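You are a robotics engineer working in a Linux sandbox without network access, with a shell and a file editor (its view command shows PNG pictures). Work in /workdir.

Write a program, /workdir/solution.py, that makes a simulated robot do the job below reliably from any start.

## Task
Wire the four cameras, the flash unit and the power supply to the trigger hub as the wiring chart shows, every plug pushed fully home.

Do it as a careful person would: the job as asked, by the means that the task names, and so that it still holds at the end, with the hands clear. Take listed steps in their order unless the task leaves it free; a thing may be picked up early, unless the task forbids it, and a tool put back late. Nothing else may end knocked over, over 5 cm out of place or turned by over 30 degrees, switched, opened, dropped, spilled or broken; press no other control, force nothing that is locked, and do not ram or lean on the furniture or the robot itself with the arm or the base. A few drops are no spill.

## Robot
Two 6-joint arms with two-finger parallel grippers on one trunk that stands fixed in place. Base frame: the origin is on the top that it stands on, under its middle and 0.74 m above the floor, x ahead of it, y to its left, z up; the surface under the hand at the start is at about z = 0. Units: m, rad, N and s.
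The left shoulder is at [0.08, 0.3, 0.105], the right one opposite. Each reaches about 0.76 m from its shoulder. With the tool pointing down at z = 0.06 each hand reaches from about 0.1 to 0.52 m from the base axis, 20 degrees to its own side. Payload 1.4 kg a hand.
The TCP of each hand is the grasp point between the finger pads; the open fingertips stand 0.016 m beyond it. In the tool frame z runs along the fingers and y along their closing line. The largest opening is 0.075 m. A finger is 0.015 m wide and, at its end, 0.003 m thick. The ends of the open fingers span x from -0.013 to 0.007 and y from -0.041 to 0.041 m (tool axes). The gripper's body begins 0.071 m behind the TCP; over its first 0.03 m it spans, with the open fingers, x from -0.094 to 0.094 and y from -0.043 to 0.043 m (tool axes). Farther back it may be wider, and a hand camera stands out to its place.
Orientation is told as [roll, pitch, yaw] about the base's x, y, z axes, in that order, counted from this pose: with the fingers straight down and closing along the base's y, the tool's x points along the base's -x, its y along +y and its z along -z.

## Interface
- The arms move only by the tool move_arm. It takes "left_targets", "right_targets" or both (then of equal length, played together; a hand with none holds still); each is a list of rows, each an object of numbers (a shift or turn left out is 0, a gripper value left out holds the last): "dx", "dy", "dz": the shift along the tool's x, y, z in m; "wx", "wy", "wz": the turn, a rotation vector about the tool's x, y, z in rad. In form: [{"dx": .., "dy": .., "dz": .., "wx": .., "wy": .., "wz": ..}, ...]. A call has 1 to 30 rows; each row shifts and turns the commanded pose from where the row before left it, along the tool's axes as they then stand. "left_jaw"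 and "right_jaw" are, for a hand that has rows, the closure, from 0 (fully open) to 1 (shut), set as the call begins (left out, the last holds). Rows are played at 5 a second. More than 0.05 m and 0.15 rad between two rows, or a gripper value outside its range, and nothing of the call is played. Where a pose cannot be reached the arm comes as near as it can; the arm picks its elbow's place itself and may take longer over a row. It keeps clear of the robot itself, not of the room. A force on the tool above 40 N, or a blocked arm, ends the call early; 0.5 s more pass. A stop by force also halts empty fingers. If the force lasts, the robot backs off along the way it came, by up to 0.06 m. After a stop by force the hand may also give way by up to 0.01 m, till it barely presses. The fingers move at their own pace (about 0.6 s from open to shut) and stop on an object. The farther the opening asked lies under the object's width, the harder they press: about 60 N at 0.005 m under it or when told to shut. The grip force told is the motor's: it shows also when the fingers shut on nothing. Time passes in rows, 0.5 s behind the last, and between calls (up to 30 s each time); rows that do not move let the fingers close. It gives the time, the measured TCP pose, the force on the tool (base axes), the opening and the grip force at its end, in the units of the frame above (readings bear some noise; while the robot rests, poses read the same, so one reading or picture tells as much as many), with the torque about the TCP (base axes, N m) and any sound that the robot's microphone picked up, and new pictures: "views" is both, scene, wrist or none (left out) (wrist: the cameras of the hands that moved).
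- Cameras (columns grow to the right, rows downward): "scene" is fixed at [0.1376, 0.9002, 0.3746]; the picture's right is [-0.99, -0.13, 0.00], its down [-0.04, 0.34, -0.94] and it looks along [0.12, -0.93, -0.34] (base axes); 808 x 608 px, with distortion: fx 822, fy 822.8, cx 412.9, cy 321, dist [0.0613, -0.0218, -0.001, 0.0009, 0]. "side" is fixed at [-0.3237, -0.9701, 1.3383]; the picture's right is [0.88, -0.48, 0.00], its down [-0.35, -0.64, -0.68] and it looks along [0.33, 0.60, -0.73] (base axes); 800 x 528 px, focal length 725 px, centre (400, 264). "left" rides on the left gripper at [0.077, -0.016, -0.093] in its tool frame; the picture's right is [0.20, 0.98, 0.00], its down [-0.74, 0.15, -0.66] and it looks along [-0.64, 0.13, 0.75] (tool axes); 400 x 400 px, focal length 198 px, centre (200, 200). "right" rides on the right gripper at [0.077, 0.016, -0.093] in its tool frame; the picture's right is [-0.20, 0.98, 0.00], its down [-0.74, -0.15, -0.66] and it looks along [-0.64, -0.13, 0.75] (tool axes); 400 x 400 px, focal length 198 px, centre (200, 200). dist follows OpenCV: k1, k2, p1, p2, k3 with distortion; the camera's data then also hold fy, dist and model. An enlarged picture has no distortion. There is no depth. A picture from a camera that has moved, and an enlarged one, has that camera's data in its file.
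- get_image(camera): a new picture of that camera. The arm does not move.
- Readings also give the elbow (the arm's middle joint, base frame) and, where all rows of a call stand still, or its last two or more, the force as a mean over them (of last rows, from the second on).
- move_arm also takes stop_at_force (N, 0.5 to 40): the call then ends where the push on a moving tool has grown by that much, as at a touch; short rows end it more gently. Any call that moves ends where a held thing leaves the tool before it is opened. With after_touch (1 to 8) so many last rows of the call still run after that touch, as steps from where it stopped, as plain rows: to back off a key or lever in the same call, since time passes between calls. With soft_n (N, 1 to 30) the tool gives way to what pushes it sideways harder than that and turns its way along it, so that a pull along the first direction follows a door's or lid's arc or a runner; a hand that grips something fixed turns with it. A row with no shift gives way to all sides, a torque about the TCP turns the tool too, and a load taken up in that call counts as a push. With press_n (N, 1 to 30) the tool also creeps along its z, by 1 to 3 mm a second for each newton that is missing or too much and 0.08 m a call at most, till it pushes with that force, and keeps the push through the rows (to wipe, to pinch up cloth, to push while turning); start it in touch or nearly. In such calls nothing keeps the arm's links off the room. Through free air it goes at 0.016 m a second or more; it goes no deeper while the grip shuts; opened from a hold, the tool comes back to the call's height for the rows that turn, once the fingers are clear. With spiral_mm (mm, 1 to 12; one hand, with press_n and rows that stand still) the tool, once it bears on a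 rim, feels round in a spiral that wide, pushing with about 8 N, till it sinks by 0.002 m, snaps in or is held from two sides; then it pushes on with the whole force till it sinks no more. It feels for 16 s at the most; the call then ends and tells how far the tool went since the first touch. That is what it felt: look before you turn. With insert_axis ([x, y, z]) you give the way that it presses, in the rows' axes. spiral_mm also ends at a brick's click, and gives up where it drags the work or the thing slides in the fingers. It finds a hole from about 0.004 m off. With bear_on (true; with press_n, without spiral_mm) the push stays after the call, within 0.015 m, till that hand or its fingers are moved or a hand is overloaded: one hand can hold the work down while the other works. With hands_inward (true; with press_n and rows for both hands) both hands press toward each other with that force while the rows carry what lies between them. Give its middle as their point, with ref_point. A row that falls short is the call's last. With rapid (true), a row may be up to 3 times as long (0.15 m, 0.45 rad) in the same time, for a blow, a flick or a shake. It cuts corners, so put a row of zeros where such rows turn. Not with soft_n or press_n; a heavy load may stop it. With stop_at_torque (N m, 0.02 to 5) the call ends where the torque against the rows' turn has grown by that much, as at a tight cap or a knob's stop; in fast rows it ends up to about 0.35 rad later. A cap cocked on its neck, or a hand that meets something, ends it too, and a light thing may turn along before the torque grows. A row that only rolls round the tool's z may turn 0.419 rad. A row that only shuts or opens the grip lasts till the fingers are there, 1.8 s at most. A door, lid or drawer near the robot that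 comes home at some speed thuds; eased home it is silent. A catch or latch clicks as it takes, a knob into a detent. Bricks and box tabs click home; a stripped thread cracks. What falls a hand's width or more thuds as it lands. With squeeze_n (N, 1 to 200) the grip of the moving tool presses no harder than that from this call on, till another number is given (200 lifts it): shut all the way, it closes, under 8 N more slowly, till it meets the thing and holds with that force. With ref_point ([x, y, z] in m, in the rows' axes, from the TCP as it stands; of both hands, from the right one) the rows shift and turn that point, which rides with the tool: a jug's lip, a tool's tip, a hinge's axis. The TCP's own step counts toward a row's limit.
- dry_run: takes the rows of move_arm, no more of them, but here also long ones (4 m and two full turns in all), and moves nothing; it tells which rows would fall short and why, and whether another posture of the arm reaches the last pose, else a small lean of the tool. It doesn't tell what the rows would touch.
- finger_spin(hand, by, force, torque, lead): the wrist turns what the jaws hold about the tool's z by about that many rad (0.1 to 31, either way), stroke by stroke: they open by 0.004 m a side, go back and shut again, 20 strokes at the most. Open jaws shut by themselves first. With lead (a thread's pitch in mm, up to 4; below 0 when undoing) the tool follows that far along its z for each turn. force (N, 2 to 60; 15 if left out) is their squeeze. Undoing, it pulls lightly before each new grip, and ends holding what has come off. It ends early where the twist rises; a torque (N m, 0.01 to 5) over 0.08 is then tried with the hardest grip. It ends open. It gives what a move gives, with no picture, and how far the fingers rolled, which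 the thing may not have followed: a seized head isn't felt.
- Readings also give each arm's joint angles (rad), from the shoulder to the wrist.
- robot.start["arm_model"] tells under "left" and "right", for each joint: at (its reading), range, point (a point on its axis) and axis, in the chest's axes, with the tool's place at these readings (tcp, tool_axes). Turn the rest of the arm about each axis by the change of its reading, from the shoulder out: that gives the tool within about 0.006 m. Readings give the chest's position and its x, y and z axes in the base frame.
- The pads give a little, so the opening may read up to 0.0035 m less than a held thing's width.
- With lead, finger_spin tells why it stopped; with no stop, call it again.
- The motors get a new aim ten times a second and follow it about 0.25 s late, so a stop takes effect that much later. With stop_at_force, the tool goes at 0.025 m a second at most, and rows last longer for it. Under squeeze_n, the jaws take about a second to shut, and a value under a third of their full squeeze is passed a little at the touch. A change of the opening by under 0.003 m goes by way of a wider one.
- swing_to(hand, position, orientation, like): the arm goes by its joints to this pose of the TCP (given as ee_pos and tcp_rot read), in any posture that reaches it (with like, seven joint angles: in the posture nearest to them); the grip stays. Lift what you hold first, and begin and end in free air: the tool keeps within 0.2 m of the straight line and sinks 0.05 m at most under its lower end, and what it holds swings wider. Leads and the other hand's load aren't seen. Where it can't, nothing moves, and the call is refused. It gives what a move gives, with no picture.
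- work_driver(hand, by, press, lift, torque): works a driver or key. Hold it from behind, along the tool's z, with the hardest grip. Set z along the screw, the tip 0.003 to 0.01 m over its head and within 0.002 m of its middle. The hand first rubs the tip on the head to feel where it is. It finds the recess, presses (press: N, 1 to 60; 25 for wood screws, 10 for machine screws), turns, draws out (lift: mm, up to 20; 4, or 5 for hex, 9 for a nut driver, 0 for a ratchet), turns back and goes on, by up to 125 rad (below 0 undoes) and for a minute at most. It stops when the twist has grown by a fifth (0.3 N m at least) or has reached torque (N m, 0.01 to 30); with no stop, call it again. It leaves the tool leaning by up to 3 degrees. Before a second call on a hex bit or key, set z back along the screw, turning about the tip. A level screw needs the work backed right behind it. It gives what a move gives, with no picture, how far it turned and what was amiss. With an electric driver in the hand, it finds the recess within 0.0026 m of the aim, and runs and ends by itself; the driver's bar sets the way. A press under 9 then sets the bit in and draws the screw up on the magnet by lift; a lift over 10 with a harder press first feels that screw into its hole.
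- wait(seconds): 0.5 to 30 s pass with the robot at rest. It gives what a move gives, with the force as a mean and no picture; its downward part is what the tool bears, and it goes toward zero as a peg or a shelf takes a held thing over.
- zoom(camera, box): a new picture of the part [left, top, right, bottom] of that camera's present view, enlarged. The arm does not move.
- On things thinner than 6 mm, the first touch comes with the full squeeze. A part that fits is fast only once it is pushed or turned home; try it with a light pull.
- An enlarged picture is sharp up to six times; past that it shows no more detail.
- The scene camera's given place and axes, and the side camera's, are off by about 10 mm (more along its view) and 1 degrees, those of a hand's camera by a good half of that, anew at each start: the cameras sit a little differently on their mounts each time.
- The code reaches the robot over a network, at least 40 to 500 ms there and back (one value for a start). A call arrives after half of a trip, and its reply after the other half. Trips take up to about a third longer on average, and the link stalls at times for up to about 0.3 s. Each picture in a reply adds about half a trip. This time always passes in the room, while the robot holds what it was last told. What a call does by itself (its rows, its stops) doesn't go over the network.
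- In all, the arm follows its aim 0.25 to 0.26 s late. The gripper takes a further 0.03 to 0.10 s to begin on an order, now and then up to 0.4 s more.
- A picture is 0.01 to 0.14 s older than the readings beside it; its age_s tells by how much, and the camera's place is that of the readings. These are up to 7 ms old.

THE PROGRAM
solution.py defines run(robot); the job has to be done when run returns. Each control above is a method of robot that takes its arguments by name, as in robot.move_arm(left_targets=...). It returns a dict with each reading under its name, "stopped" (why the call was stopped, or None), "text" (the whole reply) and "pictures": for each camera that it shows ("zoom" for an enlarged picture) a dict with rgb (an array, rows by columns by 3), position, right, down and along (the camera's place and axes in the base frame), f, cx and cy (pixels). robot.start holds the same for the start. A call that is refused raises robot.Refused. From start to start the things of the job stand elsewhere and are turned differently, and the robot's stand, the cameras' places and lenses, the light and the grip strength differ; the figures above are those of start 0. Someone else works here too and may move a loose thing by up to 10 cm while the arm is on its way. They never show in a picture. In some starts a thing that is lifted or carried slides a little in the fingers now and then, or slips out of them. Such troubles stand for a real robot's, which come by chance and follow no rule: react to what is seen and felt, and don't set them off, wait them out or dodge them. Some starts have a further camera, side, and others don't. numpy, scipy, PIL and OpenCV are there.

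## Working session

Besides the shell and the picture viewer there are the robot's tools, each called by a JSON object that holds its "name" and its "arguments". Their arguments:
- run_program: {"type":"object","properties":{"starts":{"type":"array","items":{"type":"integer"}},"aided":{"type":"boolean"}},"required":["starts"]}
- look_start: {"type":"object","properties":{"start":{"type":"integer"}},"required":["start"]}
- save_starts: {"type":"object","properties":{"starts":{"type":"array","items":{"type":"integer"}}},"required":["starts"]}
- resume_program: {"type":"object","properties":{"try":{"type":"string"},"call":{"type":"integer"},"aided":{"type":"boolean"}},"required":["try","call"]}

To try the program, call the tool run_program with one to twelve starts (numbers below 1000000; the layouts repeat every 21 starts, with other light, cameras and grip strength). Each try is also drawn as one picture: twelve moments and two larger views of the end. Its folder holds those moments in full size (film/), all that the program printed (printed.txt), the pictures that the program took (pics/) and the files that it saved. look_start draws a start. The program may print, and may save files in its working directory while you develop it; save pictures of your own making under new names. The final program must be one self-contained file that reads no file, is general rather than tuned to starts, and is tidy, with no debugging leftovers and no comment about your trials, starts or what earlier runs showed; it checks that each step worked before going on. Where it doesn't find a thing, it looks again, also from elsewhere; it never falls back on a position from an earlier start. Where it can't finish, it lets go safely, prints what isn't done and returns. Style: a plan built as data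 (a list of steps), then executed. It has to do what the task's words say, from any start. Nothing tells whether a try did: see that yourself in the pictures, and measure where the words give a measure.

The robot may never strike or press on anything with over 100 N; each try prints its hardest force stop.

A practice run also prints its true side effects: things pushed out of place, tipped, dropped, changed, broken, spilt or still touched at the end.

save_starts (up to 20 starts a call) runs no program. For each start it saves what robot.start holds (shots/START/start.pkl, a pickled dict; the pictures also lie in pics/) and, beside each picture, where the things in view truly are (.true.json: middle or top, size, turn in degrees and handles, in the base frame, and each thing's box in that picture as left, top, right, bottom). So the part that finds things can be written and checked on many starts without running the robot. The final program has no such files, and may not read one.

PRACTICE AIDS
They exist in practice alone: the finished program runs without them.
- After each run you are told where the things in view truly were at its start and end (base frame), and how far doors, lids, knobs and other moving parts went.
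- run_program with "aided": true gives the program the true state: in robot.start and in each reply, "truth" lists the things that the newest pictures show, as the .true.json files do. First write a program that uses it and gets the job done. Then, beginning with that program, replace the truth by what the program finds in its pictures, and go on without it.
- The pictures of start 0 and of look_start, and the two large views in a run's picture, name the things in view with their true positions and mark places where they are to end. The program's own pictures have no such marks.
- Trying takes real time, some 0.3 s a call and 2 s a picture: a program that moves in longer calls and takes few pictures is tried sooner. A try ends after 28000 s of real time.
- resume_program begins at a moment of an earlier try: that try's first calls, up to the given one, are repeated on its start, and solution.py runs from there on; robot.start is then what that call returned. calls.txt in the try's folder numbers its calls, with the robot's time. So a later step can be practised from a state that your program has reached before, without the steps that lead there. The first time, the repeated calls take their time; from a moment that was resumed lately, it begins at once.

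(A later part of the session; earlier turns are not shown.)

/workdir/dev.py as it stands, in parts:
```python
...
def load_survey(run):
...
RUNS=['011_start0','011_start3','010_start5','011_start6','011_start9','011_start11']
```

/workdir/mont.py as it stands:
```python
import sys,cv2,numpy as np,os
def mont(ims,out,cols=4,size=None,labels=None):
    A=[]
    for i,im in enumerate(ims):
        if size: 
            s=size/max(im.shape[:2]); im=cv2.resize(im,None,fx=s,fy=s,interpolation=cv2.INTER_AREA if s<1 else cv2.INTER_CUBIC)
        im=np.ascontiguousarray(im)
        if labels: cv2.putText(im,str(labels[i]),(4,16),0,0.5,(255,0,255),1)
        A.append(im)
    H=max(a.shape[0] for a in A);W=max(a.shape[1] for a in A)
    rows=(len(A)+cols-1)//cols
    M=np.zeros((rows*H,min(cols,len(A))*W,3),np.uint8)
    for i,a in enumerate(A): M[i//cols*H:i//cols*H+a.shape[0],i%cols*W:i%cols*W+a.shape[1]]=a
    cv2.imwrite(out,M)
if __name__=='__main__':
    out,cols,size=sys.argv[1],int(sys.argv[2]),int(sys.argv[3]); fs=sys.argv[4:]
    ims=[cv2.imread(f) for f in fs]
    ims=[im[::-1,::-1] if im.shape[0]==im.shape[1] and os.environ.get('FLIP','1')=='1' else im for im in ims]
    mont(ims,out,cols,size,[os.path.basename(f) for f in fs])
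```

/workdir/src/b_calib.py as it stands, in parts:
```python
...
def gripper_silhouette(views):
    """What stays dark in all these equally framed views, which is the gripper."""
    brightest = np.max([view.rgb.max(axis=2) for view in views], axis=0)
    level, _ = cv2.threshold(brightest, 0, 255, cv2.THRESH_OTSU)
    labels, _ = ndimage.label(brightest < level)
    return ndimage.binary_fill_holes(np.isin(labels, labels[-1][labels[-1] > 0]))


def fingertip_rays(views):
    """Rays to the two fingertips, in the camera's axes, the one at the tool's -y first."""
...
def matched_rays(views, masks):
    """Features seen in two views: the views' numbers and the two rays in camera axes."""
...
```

View /workdir/v/a.png

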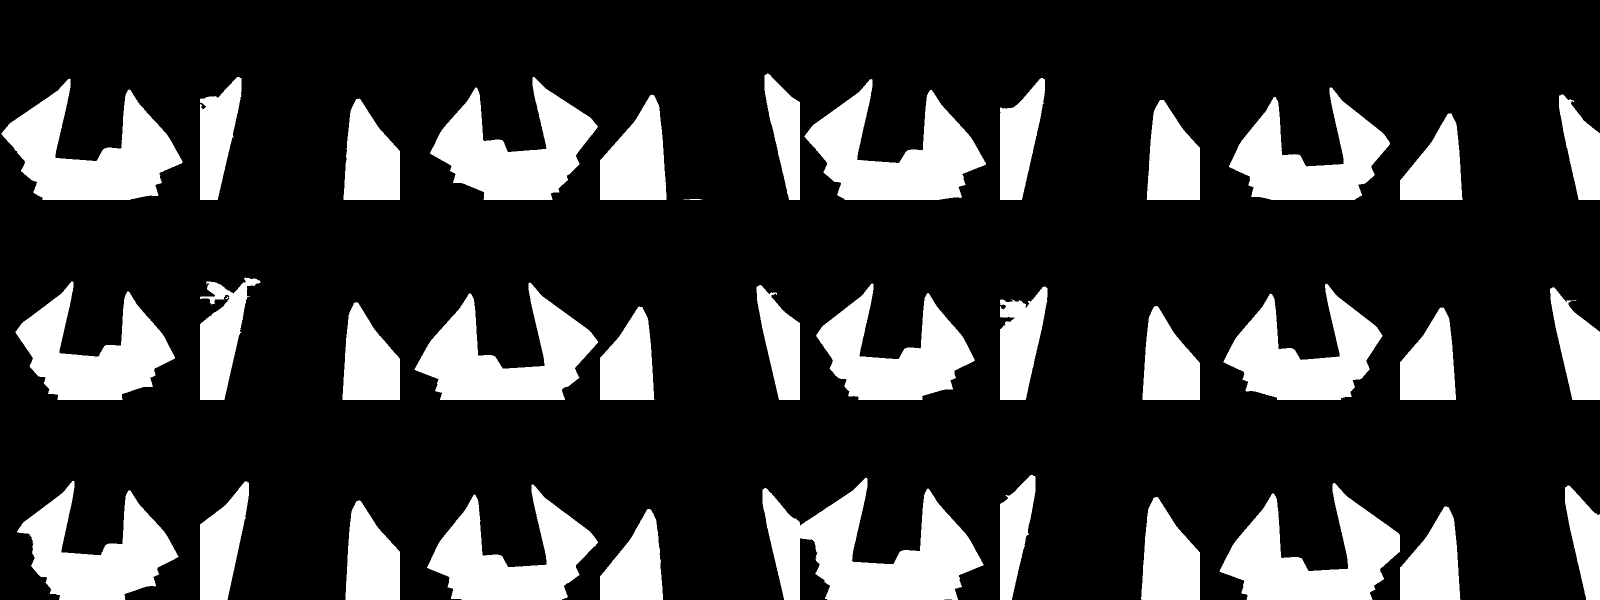

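```bash
cd /workdir && ls && ls src runs && cat src/a_geometry.py && cat src/b_calib.py && cat dev.py t1.py
```

```text
ba0.py
ba1.py
ba2.py
chk.py
dev.py
e1.py
e2.py
e3.py
e4.py
kin.py
lib0.py
lib1.py
mont.py
ortho.py
pics
runs
shots
solution.py
src
start0
t1.py
v
runs:
002_start3
003_start0
004_start0
005_start0
006_start0
006_start1
006_start2
007_start0
007_start2
008_start0
008_start2
009_start0
009_start11
009_start3
009_start5
009_start6
009_start9
010_start5
011_start0
011_start11
011_start3
011_start6
011_start9

src:
a_geometry.py
b_calib.py
import itertools

import cv2
import numpy as np
from scipy import ndimage
from scipy.optimize import least_squares
from scipy.spatial.transform import Rotation

MM = 0.001
UP = np.array([0.0, 0.0, 1.0])
FINGERS_DOWN = np.diag([-1.0, 1.0, -1.0])


# ---------------------------------------------------------------- geometry

def turn(vector):
    return cv2.Rodrigues(np.asarray(vector, float).reshape(3, 1))[0]


def turn_vector(matrix):
    return Rotation.from_matrix(matrix[:3, :3]).as_rotvec()


def frame(position=(0, 0, 0), rotation=np.eye(3)):
    pose = np.eye(4)
    pose[:3, :3], pose[:3, 3] = rotation, position
    return pose


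def nudge(step):
    """The frame of a shift and a rotation vector, given as six numbers."""
    return frame(step[:3], turn(step[3:]))


def inverse(pose):
    return frame(-pose[:3, :3].T @ pose[:3, 3], pose[:3, :3].T)


def apply(pose, points):
    return np.asarray(points) @ pose[:3, :3].T + pose[:3, 3]


def shifted(pose, shift):
    return frame(pose[:3, 3] + shift, pose[:3, :3])


def difference(goal, pose):
    """Shift and rotation vector, in base axes, that take pose to goal."""
    return np.r_[goal[:3, 3] - pose[:3, 3], turn_vector(goal[:3, :3] @ pose[:3, :3].T)]


def tool_pose(position, roll_pitch_yaw):
    return frame(position, Rotation.from_euler("xyz", roll_pitch_yaw).as_matrix() @ FINGERS_DOWN)


def unit(vectors):
    return vectors / np.maximum(np.linalg.norm(vectors, axis=-1, keepdims=True), 1e-12)


def wrap(angle):
    return (angle + np.pi) % (2 * np.pi) - np.pi


class Chain:
    """An arm's joints, and what calibration has found out about them and the hand's camera."""

    def __init__(self, start, name):
        model = start["arm_model"][name]
        chest = frame(start["chest position"], np.array(start["chest axes"]).T)
        self.moving = [i for i, (low, high) in enumerate(model["range"]) if high > low]
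        self.home = np.array(model["at"])[self.moving]
        self.limits = np.array(model["range"])[self.moving]
        self.points = apply(chest, np.array(model["point"])[self.moving])
        self.axes = unit(np.array(model["axis"])[self.moving] @ chest[:3, :3].T)
        tool_axes = Rotation.from_matrix(np.array(model["tool_axes"]).T).as_matrix()
        self.tool = chest @ frame(model["tcp"], tool_axes)
        self.lens = (inverse(tool_pose(start[name + "_ee_pos"], start[name + "_tcp_rot"]))
                     @ picture_pose(start["pictures"][name]))
        self.errors = np.zeros(12)

    @property
    def offsets(self):
        return self.errors[:6]

    @property
    def mount(self):
        """The camera's frame in the tool's."""
        return self.lens @ nudge(self.errors[6:])

    def forward(self, angles):
        """The tool's pose and its Jacobian."""
        pose, points, axes = np.eye(4), [], []
        for point, axis, angle in zip(self.points, self.axes, angles - self.home):
            points.append(apply(pose, point))
            axes.append(pose[:3, :3] @ axis)
            rotation = turn(axis * angle)
            pose = pose @ frame(point - rotation @ point, rotation)
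        pose = pose @ self.tool
        return pose, np.vstack([np.cross(axes, pose[:3, 3] - points).T, np.transpose(axes)])

    def solve(self, goal, angles):
        """Joint angles for a pose as it would be read, starting from the given ones."""
        for _ in range(60):
            pose, jacobian = self.forward(angles)
            error = difference(goal, pose)
            if np.abs(error).max() < 1e-6:
                break
            step = np.linalg.solve(jacobian.T @ jacobian + 1e-6 * np.eye(6), jacobian.T @ error)
            angles = angles + step * min(1.0, 0.3 / np.abs(step).max())
        return angles

    def margin(self, angles):
        """How far the nearest joint is from an end of its range."""
        return min((angles - self.limits[:, 0]).min(), (self.limits[:, 1] - angles).min())

    def true_pose(self, angles):
        return self.forward(angles + self.offsets)[0]

    def true_angles(self, goal, near):
        """The joint readings at which the tool truly stands at goal."""
        return self.solve(goal, near + self.offsets) - self.offsets


def picture_pose(picture):
    axes = np.array([picture["right"], picture["down"], picture["along"]]).T
    return frame(picture["position"], Rotation.from_matrix(axes).as_matrix())


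class View:
    """A picture of a hand's camera, with the arm's state when it was taken."""

    def __init__(self, picture, chain, angles, opening):
        self.rgb = np.ascontiguousarray(picture["rgb"])
        self.focal = picture["f"]
        self.centre = np.array([picture["cx"], picture["cy"]]) - 0.5
        self.chain, self.angles, self.opening = chain, angles, opening
        self.locate()

    def locate(self):
        self.tool = self.chain.true_pose(self.angles)
        self.pose = self.tool @ self.chain.mount

    def project(self, points, pose=None):
        local = apply(inverse(self.pose if pose is None else pose), points)
        return local[..., :2] / np.maximum(local[..., 2:], 1e-3) * self.focal + self.centre

    def directions(self, pixels):
        """Unit rays through pixels, in the camera's axes."""
        flat = (np.asarray(pixels, float) - self.centre) / self.focal
        return unit(np.concatenate([flat, np.ones_like(flat[..., :1])], axis=-1))

    def sample(self, image, points, outside=0):
        """Values of an image of this view at a grid of points in space."""
        pixels = self.project(points).astype(np.float32)
        return cv2.remap(image, pixels, None, cv2.INTER_LINEAR, borderValue=outside)


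# ---------------------------------------------------------------- calibration

FINGERTIP = np.array([2.0, 1.5, 16.0]) * MM
CALIBRATION_SPREAD = np.array([0.03] * 6 + [0.006] * 3 + [0.01] * 3)


def gripper_silhouette(views):
    """What stays dark in all these equally framed views, which is the gripper."""
    brightest = np.max([view.rgb.max(axis=2) for view in views], axis=0)
    level, _ = cv2.threshold(brightest, 0, 255, cv2.THRESH_OTSU)
    labels, _ = ndimage.label(brightest < level)
    return ndimage.binary_fill_holes(np.isin(labels, labels[-1][labels[-1] > 0]))


def fingertip_rays(views):
    """Rays to the two fingertips, in the camera's axes, the one at the tool's -y first."""
    dark = gripper_silhouette(views)
    middle = int(views[0].project(np.zeros(3), views[0].chain.mount)[0])
    tips = []
    for columns in (slice(0, middle), slice(middle, None)):
        half = np.zeros_like(dark)
        half[:, columns] = dark[:, columns]
        rows, cols = np.nonzero(half)
        end = rows <= rows.min() + 3
        tips.append((cols[end].mean(), rows[end].mean() - 2))
    return views[0].directions(tips)


def matched_rays(views, masks):
    """Features seen in two views: the views' numbers and the two rays in camera axes."""
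    sift, matcher, found = cv2.SIFT_create(900, contrastThreshold=0.02), cv2.BFMatcher(), []
    for view, mask in zip(views, masks):
        grey = cv2.resize(cv2.cvtColor(view.rgb, cv2.COLOR_RGB2GRAY), None, fx=2, fy=2,
                          interpolation=cv2.INTER_CUBIC)
        free = cv2.resize((~mask).astype(np.uint8), None, fx=2, fy=2)
        points, descriptors = sift.detectAndCompute(grey, free)
        small = [i for i, point in enumerate(points) if point.size < 16]
        pixels = np.array([points[i].pt for i in small]).reshape(-1, 2) / 2 - 0.375
        found.append((view.directions(pixels), descriptors[small] if small else None))
    matches = []
    for a, b in itertools.combinations(range(len(views)), 2):
        apart = np.linalg.norm(views[a].pose[:3, 3] - views[b].pose[:3, 3])
        if apart < 0.03 or min(len(found[a][0]), len(found[b][0])) < 8:
            continue
        for best, second in matcher.knnMatch(found[a][1], found[b][1], k=2):
            if best.distance < 0.7 * second.distance:
                matches.append((a, b, *found[a][0][best.queryIdx], *found[b][0][best.trainIdx]))
    matches = np.array(matches)
    return matches[:, :2].astype(int), matches[:, 2:].reshape(-1, 2, 3)


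def cross_rays(views, pairs, rays):
    """Where pairs of rays come closest, how far along each that is, and the angle they miss by."""
    poses = np.array([view.pose for view in views])[pairs]
    origins = poses[:, :, :3, 3]
    rays = np.einsum("nkij,nkj->nki", poses[:, :, :3, :3], rays)
    base, normal = origins[:, 1] - origins[:, 0], np.cross(rays[:, 0], rays[:, 1])
    ranges = np.stack([np.sum(np.cross(base, rays[:, 1 - k]) * normal, axis=1) for k in (0, 1)], 1)
    ranges /= np.sum(normal ** 2, axis=1, keepdims=True) + 1e-12
    slope = np.linalg.norm(np.cross(base[:, None], rays), axis=(1, 2))
    points = (origins + ranges[..., None] * rays).mean(axis=1)
    return points, ranges, np.sum(base * normal, axis=1) / (slope + 1e-9)


def calibrate(chains, views, pairs, rays, tips, extra=None):
    """Fit joint offsets and camera mounts so that matched rays meet and the fingertips fit.

    extra may add unknowns and their misfits, as (first guess, function of the unknowns).
    """
    guess, extra_misfit = extra or ([], lambda unknowns: [])
    count = 12 * len(chains)

    def misfit(unknowns, weights):
        others = []
        for chain, errors, seen in zip(chains, unknowns[:count].reshape(-1, 12), tips):
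            chain.errors = errors.copy()
            ends = [FINGERTIP * (1, side, 1) + (0, side * 0.0375, 0) for side in (-1, 1)]
            others += [(unit(apply(inverse(chain.mount), ends)) - seen).ravel() / 0.001,
                       errors / CALIBRATION_SPREAD]
        for view in views:
            view.locate()
        return np.concatenate([cross_rays(views, pairs, rays)[2] * weights, *others,
                               extra_misfit(unknowns[count:])])

    unknowns = np.concatenate([chain.errors for chain in chains] + [guess])
    share = 1 / np.sqrt(1 + np.unique(pairs, axis=0, return_inverse=True, return_counts=True)[2] / 8)
    share = share[np.unique(pairs, axis=0, return_inverse=True)[1].ravel()]
    for width in (0.002, 0.002) if extra else (0.04, 0.02, 0.01, 0.005, 0.003, 0.002, 0.002):
        _, ranges, miss = cross_rays(views, pairs, rays)
        near = (ranges.min(axis=1) > 0.05) & (ranges.max(axis=1) < 0.9)
        weights = near * share / (1 + (miss / width) ** 2) / 0.002
        unknowns = least_squares(misfit, unknowns, args=(weights,), x_scale=0.01, max_nfev=3).x
        misfit(unknowns, weights)
    return unknowns[count:]
import pickle,glob,json,time,sys
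for _f in sorted(glob.glob('/workdir/src/[a-y]_*.py')): exec(compile(open(_f).read(),_f,'exec'))
np.set_printoptions(precision=2,suppress=True,linewidth=200)
from mont import mont
def load_survey(run):
    log=pickle.load(open(f'runs/{run}/log.pkl','rb')); st=log[0][1]
    ch={h:Chain(st,h) for h in('left','right')}; out={}
    for e in log[1:]:
        h=e[0].lstrip('f') if e[0][0]=='f' else e[0]; o=e[3]; c=ch[h]
        q=c.solve(tool_pose(o[h+'_ee_pos'],o[h+'_tcp_rot']),np.array(o[h+'_joint angles'])[c.moving])
        qc=c.solve(frame(e[1],e[2]),q)
        vs=[View(p,c,q,o[h+'_grip_width']) for p in [o['pictures'][h]]+e[4]]
        for v in vs: v.lag=qc-q
        out.setdefault(e[0],[]).append(vs)
    return st,ch,out
def truth_plugs(s):
    T={}
    for f in glob.glob(f'shots/{s%21}/pics/*.true.json'):
        for t in json.load(open(f))['things']:
            if 'plug' in t['name']: T[tuple(t['centre'])]=t
    return list(T.values())
RUNS=['011_start0','011_start3','010_start5','011_start6','011_start9','011_start11']
from dev import *
ims=[]
for run in RUNS:
    t0=time.time()
    st,ch,S=load_survey(run); views=[];masks=[];tips=[]
    for h in ch:
        full=[v[0] for v in S[h]]; z=[v[1] for v in S[h][:6]]
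        for g in(full,z):
            m=gripper_silhouette(g); ims.append(m.astype(np.uint8)[...,None].repeat(3,2)*255); views+=g; masks+=[ndimage.binary_dilation(m,iterations=5)]*len(g)
        tips.append(fingertip_rays(z))
    pairs,rays=matched_rays(views,masks); t1=time.time()
    calibrate(list(ch.values()),views,pairs,rays,tips)
    P,r,miss=cross_rays(views,pairs,rays)
    print(run,len(pairs),'inl',(abs(miss)<0.004).mean().round(2),'med mrad',np.median(abs(miss[abs(miss)<0.01]))*1000,round(t1-t0,1),round(time.time()-t1,1))
    for h,t in zip(ch,tips):
        c=ch[h]; ends=[FINGERTIP * (1, s, 1) + (0, s * 0.0375, 0) for s in (-1, 1)]
        print('  ',np.degrees(c.errors[:6]),c.errors[6:9]*1000,np.degrees(c.errors[9:]),(unit(apply(inverse(c.mount), ends))-t).ravel()*1000)
    pickle.dump(({h:c.errors for h,c in ch.items()},pairs,rays,tips),open(f'v/{run}_cal.pkl','wb'))
mont(ims,'v/a.png',8,200)
```

```bash
cd /workdir && cat lib1.py e4.py mont.py chk.py ortho.py
```

```text
import pickle, time
R0=np.diag([-1.,1.,-1.])
def rpy2R(r): return Rot.from_euler('xyz',r).as_matrix()@R0
def R2rpy(R): return Rot.from_matrix(R@R0).as_euler('xyz')
_f=open('dbg.txt','w')
np.set_printoptions(precision=4,suppress=True,linewidth=200)
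def say(*a): print(*a,file=_f,flush=True)
class Arm:
    def __init__(s,robot,h):
        s.r=robot; s.h=h; s.K=Kin(START if 'START' in globals() else robot.start,h); s.upd(robot.start); s.cp=s.p.copy(); s.cR=s.R.copy()
    def upd(s,o):
        s.o=o; s.p=np.array(o[s.h+'_ee_pos']); s.R=rpy2R(o[s.h+'_tcp_rot']); s.F=np.array(o[s.h+'_wrist_force']); s.w=o[s.h+'_grip_width']; s.q=np.array(o[s.h+'_joint angles'])[s.K.k]
    def rows(s,p,R,step=0.03,ang=0.12):
        p=np.array(p,float); rv=logR(s.cR.T@R); d=p-s.cp
        n=max(1,int(np.ceil(max(np.linalg.norm(d)/step,np.linalg.norm(rv)/ang))))
        out=[];Rc=s.cR.copy()
        for i in range(n):
            t=Rc.T@d/n; w=rv/n
            out.append(dict(zip(['dx','dy','dz','wx','wy','wz'],map(float,[*t,*w])))); Rc=Rc@rod(w)
        return out
    def go(s,p,R=None,step=0.03,jaw=None,hold=0,**kw):
        R=s.cR if R is None else R; p=np.array(p,float)
        if s.K.ik(p,R,s.q)[1]<0.02: raise RuntimeError(f'unreachable {p}')
        rows=s.rows(p,R,step)+[{'dx':0.}]*hold
        if jaw is not None: kw[s.h+'_jaw']=jaw
        s.cp=p; s.cR=R
        for i in range(0,len(rows),30):
            o=s.r.move_arm(**{s.h+'_targets':rows[i:i+30]},**kw); s.upd(o)
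            if 'out of reach' in o['text']: raise RuntimeError(o['text'])
            if o['stopped']: s.cp=s.p.copy(); s.cR=s.R.copy(); break
        say(s.h,'cmd',np.round(p,4),np.round(R2rpy(R),3),'err',np.round((s.p-p)*1000,1),np.round(np.degrees(logR(s.R@R.T)),2),'F',s.F,'w',s.w,o['stopped'],o['clock'])
        return o
SURVEY=[((0.33,0.34,0.13),(0,-0.25,-0.35)),((0.31,0.26,0.09),(0,-0.45,0.25)),((0.30,0.20,0.20),(0,-0.40,-0.45)),
 ((0.33,0.14,0.09),(0.2,-0.45,0.0)),((0.30,0.06,0.13),(-0.2,-0.3,0.5)),((0.32,0.0,0.09),(0,-0.45,-0.5)),
 ((0.27,0.03,0.135),(0,0,-1.4)),((0.28,0.15,0.15),(0,0,-1.4)),((0.28,0.28,0.15),(0,0,-1.4)),((0.28,0.41,0.15),(0,0,-1.3))]
def run(robot):
    log=[('start',robot.start)]
    for h,sg in (('left',1),('right',-1)):
        A=Arm(robot,h)
        A.go([0.33,0.3*sg,0.14],rpy2R([0,0,0]))
        for i,(p,r) in enumerate(SURVEY):
            p=[p[0],p[1]*sg,p[2]]; r=[r[0]*sg,r[1],r[2]*sg]
            o=A.go(p,rpy2R(r),views='wrist',hold=1)
            boxes=[[100,80,300,280]] if i<6 else [[0,0,200,200],[200,0,400,200]]
            z=[robot.zoom(camera=h,box=b)['pictures']['zoom'] for b in boxes]
            log.append((h,A.cp.copy(),A.cR.copy(),o,z))
            if o['stopped']: return
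        A.go([0.25,0.50*sg,0.08],rpy2R([0,0,0.7*sg]))
        for jaw in (0,0.5,0.8):
            o=A.go(A.cp,jaw=jaw,hold=4,views='wrist')
            z=[robot.zoom(camera=h,box=b)['pictures']['zoom'] for b in ([100,100,300,300],)]
            log.append(('f'+h,A.cp.copy(),A.cR.copy(),o,z))
        A.go([0.3,0.36*sg,0.14],rpy2R([0,0,0]),jaw=0)
    pickle.dump(log,open('log.pkl','wb'))
import sys,cv2,numpy as np,os
def mont(ims,out,cols=4,size=None,labels=None):
    A=[]
    for i,im in enumerate(ims):
        if size: 
            s=size/max(im.shape[:2]); im=cv2.resize(im,None,fx=s,fy=s,interpolation=cv2.INTER_AREA if s<1 else cv2.INTER_CUBIC)
        im=np.ascontiguousarray(im)
        if labels: cv2.putText(im,str(labels[i]),(4,16),0,0.5,(255,0,255),1)
        A.append(im)
    H=max(a.shape[0] for a in A);W=max(a.shape[1] for a in A)
    rows=(len(A)+cols-1)//cols
    M=np.zeros((rows*H,min(cols,len(A))*W,3),np.uint8)
    for i,a in enumerate(A): M[i//cols*H:i//cols*H+a.shape[0],i%cols*W:i%cols*W+a.shape[1]]=a
    cv2.imwrite(out,M)
if __name__=='__main__':
    out,cols,size=sys.argv[1],int(sys.argv[2]),int(sys.argv[3]); fs=sys.argv[4:]
    ims=[cv2.imread(f) for f in fs]
    ims=[im[::-1,::-1] if im.shape[0]==im.shape[1] and os.environ.get('FLIP','1')=='1' else im for im in ims]
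    mont(ims,out,cols,size,[os.path.basename(f) for f in fs])
import pickle,numpy as np,sys
from kin import *
from lib0 import rpy2R
np.set_printoptions(precision=2,suppress=True)
st=pickle.load(open('shots/0/start.pkl','rb'))
def chk(P):
    K=Kin(st,'left'); q=K.q0
    for p,r in P:
        q,m=K.ik(np.array(p),rpy2R(r),q); print(p,r,q,round(m,2))
import pickle,sys,numpy as np,cv2
from kin import *
np.set_printoptions(precision=4,suppress=True,linewidth=200)
out=[]
for run in sys.argv[1:]:
    X,C,CR=pickle.load(open(f'v/{run}_w.pkl','rb'))
    log=[e for e in pickle.load(open(f'runs/{run}/log.pkl','rb'))[1:]]
    P=X[(X[:,2]>0.02)&(X[:,2]<0.058)&(X[:,0]>0.4)&(X[:,0]<0.56)]
    best=None;rng=np.random.default_rng(0)
    for i in range(3000):
        a,b=P[rng.choice(len(P),2,replace=False)]
        if abs(a[1]-b[1])<0.1: continue
        k=(a[0]-b[0])/(a[1]-b[1]); r=P[:,0]-a[0]-k*(P[:,1]-a[1]); n=(abs(r)<0.0015)
        if best is None or n.sum()>best.sum(): best=n
    k,x0=np.polyfit(P[best,1],P[best,0],1); r=P[:,0]-x0-k*P[:,1]
    print(run,'plane',x0,np.degrees(np.arctan(k)),best.sum(),len(P))
    for y in np.arange(-0.3,0.33,0.04):
        m=(abs(P[:,1]-y)<0.02)&(abs(r)<0.01)
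        if m.sum(): print(f'{y:.2f}:{np.median(r[m])*1000:.1f}({m.sum()})',end=' ')
    print()
    s=0.0002; u=np.array([k,1,0])/np.hypot(k,1)
    U,Z=np.meshgrid(np.arange(0.36,-0.34,-s),np.arange(0.11,-0.005,-s))
    W=np.array([x0,0,0])+U[...,None]*u+Z[...,None]*np.array([0,0,1.]); W=W.astype(np.float32)
    acc=np.zeros(U.shape+(3,),np.float32);ws=np.zeros(U.shape,np.float32)+1e-30
    for e,c,R in zip(log,C,CR):
        m=cv2.imread(f'v/m_{e[0]}.png',0); Q=e[4][0]
        d=(W-c.astype(np.float32))@R.astype(np.float32); n=d[...,:2]/d[...,2:]
        px=(n*Q['f']+[Q['cx']-.5,Q['cy']-.5]).astype(np.float32); pf=(n*197.9+199.5).astype(np.float32)
        ok=(cv2.remap(m,pf,None,0,borderValue=255)==0)&(px.min(2)>1)&(px.max(2)<398)
        w=ok*(0.15/np.linalg.norm(d,axis=2))**8*np.abs(W[...,0]-c[0])**6/np.linalg.norm(d,axis=2)**6
        acc+=cv2.remap(Q['rgb'],px,None,cv2.INTER_CUBIC)*w[...,None];ws+=w
    im=(acc/ws[...,None]).clip(0,255).astype(np.uint8)[...,::-1].copy()
    cv2.imwrite(f'v/{run}_ortho.png',im)
    for y in np.arange(-0.34,0.36,0.02): x=int((0.36-y)/s); cv2.line(im,(x,0),(x,15),(0,0,255),2); cv2.putText(im,f'{y*1000:.0f}',(x+3,30),0,0.8,(0,0,255),2)
    for z in np.arange(0,0.11,0.01): yy=int((0.11-z)/s); cv2.line(im,(0,yy),(25,yy),(0,0,255),2); cv2.line(im,(1750,yy),(1775,yy),(0,0,255),2)
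    out+= [im[:,:1750],im[:,1750:3500]]
cv2.imwrite('v/a.png',cv2.resize(np.vstack(out),None,fx=0.75,fy=0.75,interpolation=cv2.INTER_AREA))
```

View /workdir/start0/pics/000_scene.png

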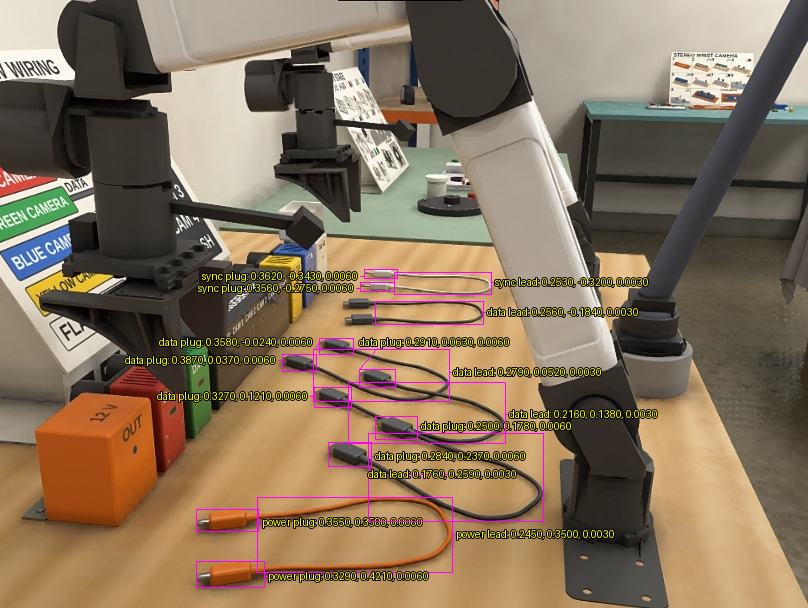

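```bash
cd /workdir && ls shots/0 shots/0/pics && cat shots/0/pics/*left*.true.json | head -80; cat > t2.py <<'E'
from dev import *
st,ch,S=load_survey('011_start0')
ims=[v[0].rgb[::-1,::-1,::-1] for v in S['left']]+[v[0].rgb[::-1,::-1,::-1] for v in S['fleft']][:2]
mont(ims,'v/a.png',4,400)
E
python t2.py
```

```text
shots/0:
pics
start.pkl

shots/0/pics:
000_left.json
000_left.png
000_left.true.json
000_right.json
000_right.png
000_right.true.json
000_scene.json
000_scene.png
000_scene.true.json
000_side.json
000_side.png
000_side.true.json
{"time_s": 0.0, "things": [{"name": "power lead", "centre": [0.245, 0.35, 0.003], "corners": [[0.187, 0.364, 0.002], [0.203, 0.301, 0.002], [0.335, 0.35, 0.006], [0.309, 0.413, 0.006]], "top_z": 0.006, "box": [279, 0, 390, 59]}, {"name": "power plug", "centre": [0.329, 0.421, 0.006], "size": [0.012, 0.012, 0.046], "yaw": -68.0, "tilt": 90, "foot_top_z": [0.0, 0.012], "box": [352, 35, 383, 100]}, {"name": "power plug", "centre": [0.355, 0.358, 0.006], "size": [0.012, 0.012, 0.046], "yaw": -68.0, "tilt": 90, "foot_top_z": [0.0, 0.012], "box": [274, 57, 291, 115]}, {"name": "sync lead", "centre": [0.253, -0.32, 0.003], "corners": [[0.198, -0.294, 0.002], [0.199, -0.355, 0.002], [0.339, -0.345, 0.006], [0.332, -0.278, 0.006]], "top_z": 0.006}, {"name": "sync plug", "centre": [0.356, -0.275, 0.006], "size": [0.012, 0.012, 0.051], "yaw": -84.0, "tilt": 90, "foot_top_z": [0.0, 0.012]}, {"name": "sync plug", "centre": [0.362, -0.343, 0.006], "size": [0.012, 0.012, 0.051], "yaw": -84.0, "tilt": 90, "foot_top_z": [0.0, 0.012]}, {"name": "data lead", "centre": [0.176, 0.259, 0.003], "corners": [[0.113, 0.262, 0.002], [0.232, 0.188, 0.006], [0.266, 0.247, 0.006], [0.147, 0.312, 0.002]], "top_z": 0.006}, {"name": "data plug", "centre": [0.284,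 0.237, 0.006], "size": [0.017, 0.011, 0.046], "yaw": -120.0, "tilt": 90, "foot_top_z": [0.0, 0.011]}, {"name": "data plug", "centre": [0.25, 0.178, 0.006], "size": [0.017, 0.011, 0.046], "yaw": -120.0, "tilt": 90, "foot_top_z": [0.0, 0.011]}, {"name": "data lead", "centre": [0.216, 0.138, 0.003], "corners": [[0.15, 0.137, 0.002], [0.273, 0.074, 0.006], [0.309, 0.132, 0.006], [0.184, 0.187, 0.002]], "top_z": 0.006}, {"name": "data plug", "centre": [0.327, 0.121, 0.006], "size": [0.017, 0.011, 0.046], "yaw": -122.0, "tilt": 90, "foot_top_z": [0.0, 0.011]}, {"name": "data plug", "centre": [0.291, 0.063, 0.006], "size": [0.017, 0.011, 0.046], "yaw": -122.0, "tilt": 90, "foot_top_z": [0.0, 0.011]}, {"name": "data lead", "centre": [0.279, 0.052, 0.003], "corners": [[0.215, 0.05, 0.002], [0.339, -0.015, 0.006], [0.368, 0.046, 0.006], [0.25, 0.104, 0.002]], "top_z": 0.006}, {"name": "data plug", "centre": [0.387, 0.037, 0.006], "size": [0.017, 0.011, 0.046], "yaw": -116.0, "tilt": 90, "foot_top_z": [0.0, 0.011]}, {"name": "data plug", "centre": [0.358, -0.024, 0.006], "size": [0.017, 0.011, 0.046], "yaw": -116.0, "tilt": 90, "foot_top_z": [0.0, 0.011]}, {"name": "data lead", "centre": [0.256, -0.184, 0.003], "corners": [[0.197, -0.168, 0.002], [0.209, -0.227, 0.002], [0.345, -0.195, 0.006], [0.327, -0.13, 0.006]], "top_z": 0.006}]}
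```

View /workdir/v/a.png

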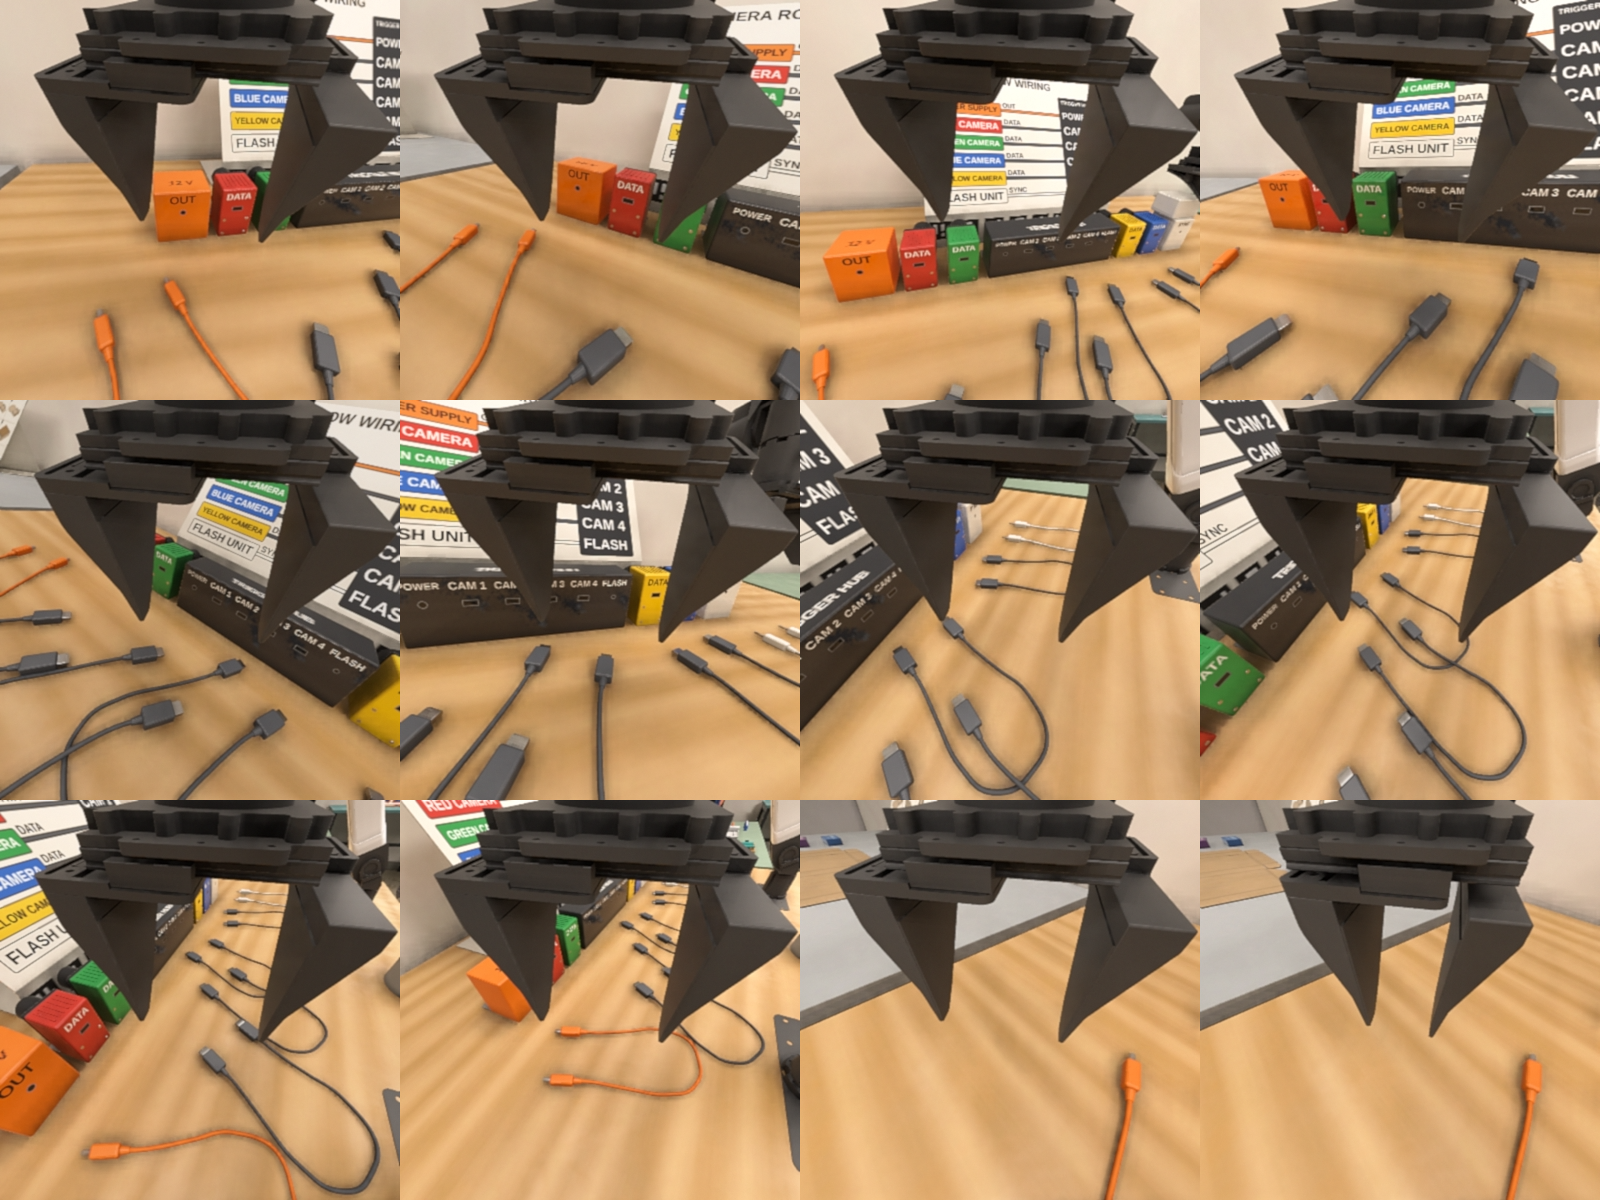

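```bash
cd /workdir && cat > t1.py <<'E'
from dev import *
import os
# cache matches
for run in RUNS:
    if os.path.exists(f'v/{run}_m.pkl'): continue
    st,ch,S=load_survey(run); views=[];masks=[];tips=[]
    for h in ch:
        full=[v[0] for v in S[h]]; z=[v[1] for v in S[h][:6]]
        for g in(full,z):
            m=gripper_silhouette(g); views+=g; masks+=[ndimage.binary_dilation(m,iterations=5)]*len(g)
    pairs,rays=matched_rays(views,masks)
    pickle.dump((pairs,rays),open(f'v/{run}_m.pkl','wb'))
ims=[]
for run in RUNS:
    st,ch,S=load_survey(run)
    for h in ch:
        v=S['f'+h][0][1]; im=v.rgb[...,::-1].copy()
        t=fingertip_rays([v]); px=t[:,:2]/t[:,2:]*v.focal+v.centre
        for p in px:
            x,y=np.round(p).astype(int); c=cv2.resize(cv2.getRectSubPix(im,(40,40),(float(p[0]),float(p[1]))),None,fx=5,fy=5,interpolation=cv2.INTER_CUBIC); cv2.circle(c,(100,100),2,(0,0,255),-1); ims.append(c)
mont(ims,'v/a.png',8)
E
rm v/a.png; time python t1.py
```

```text
real	1m13.138s
user	1m40.704s
sys	0m9.120s
```

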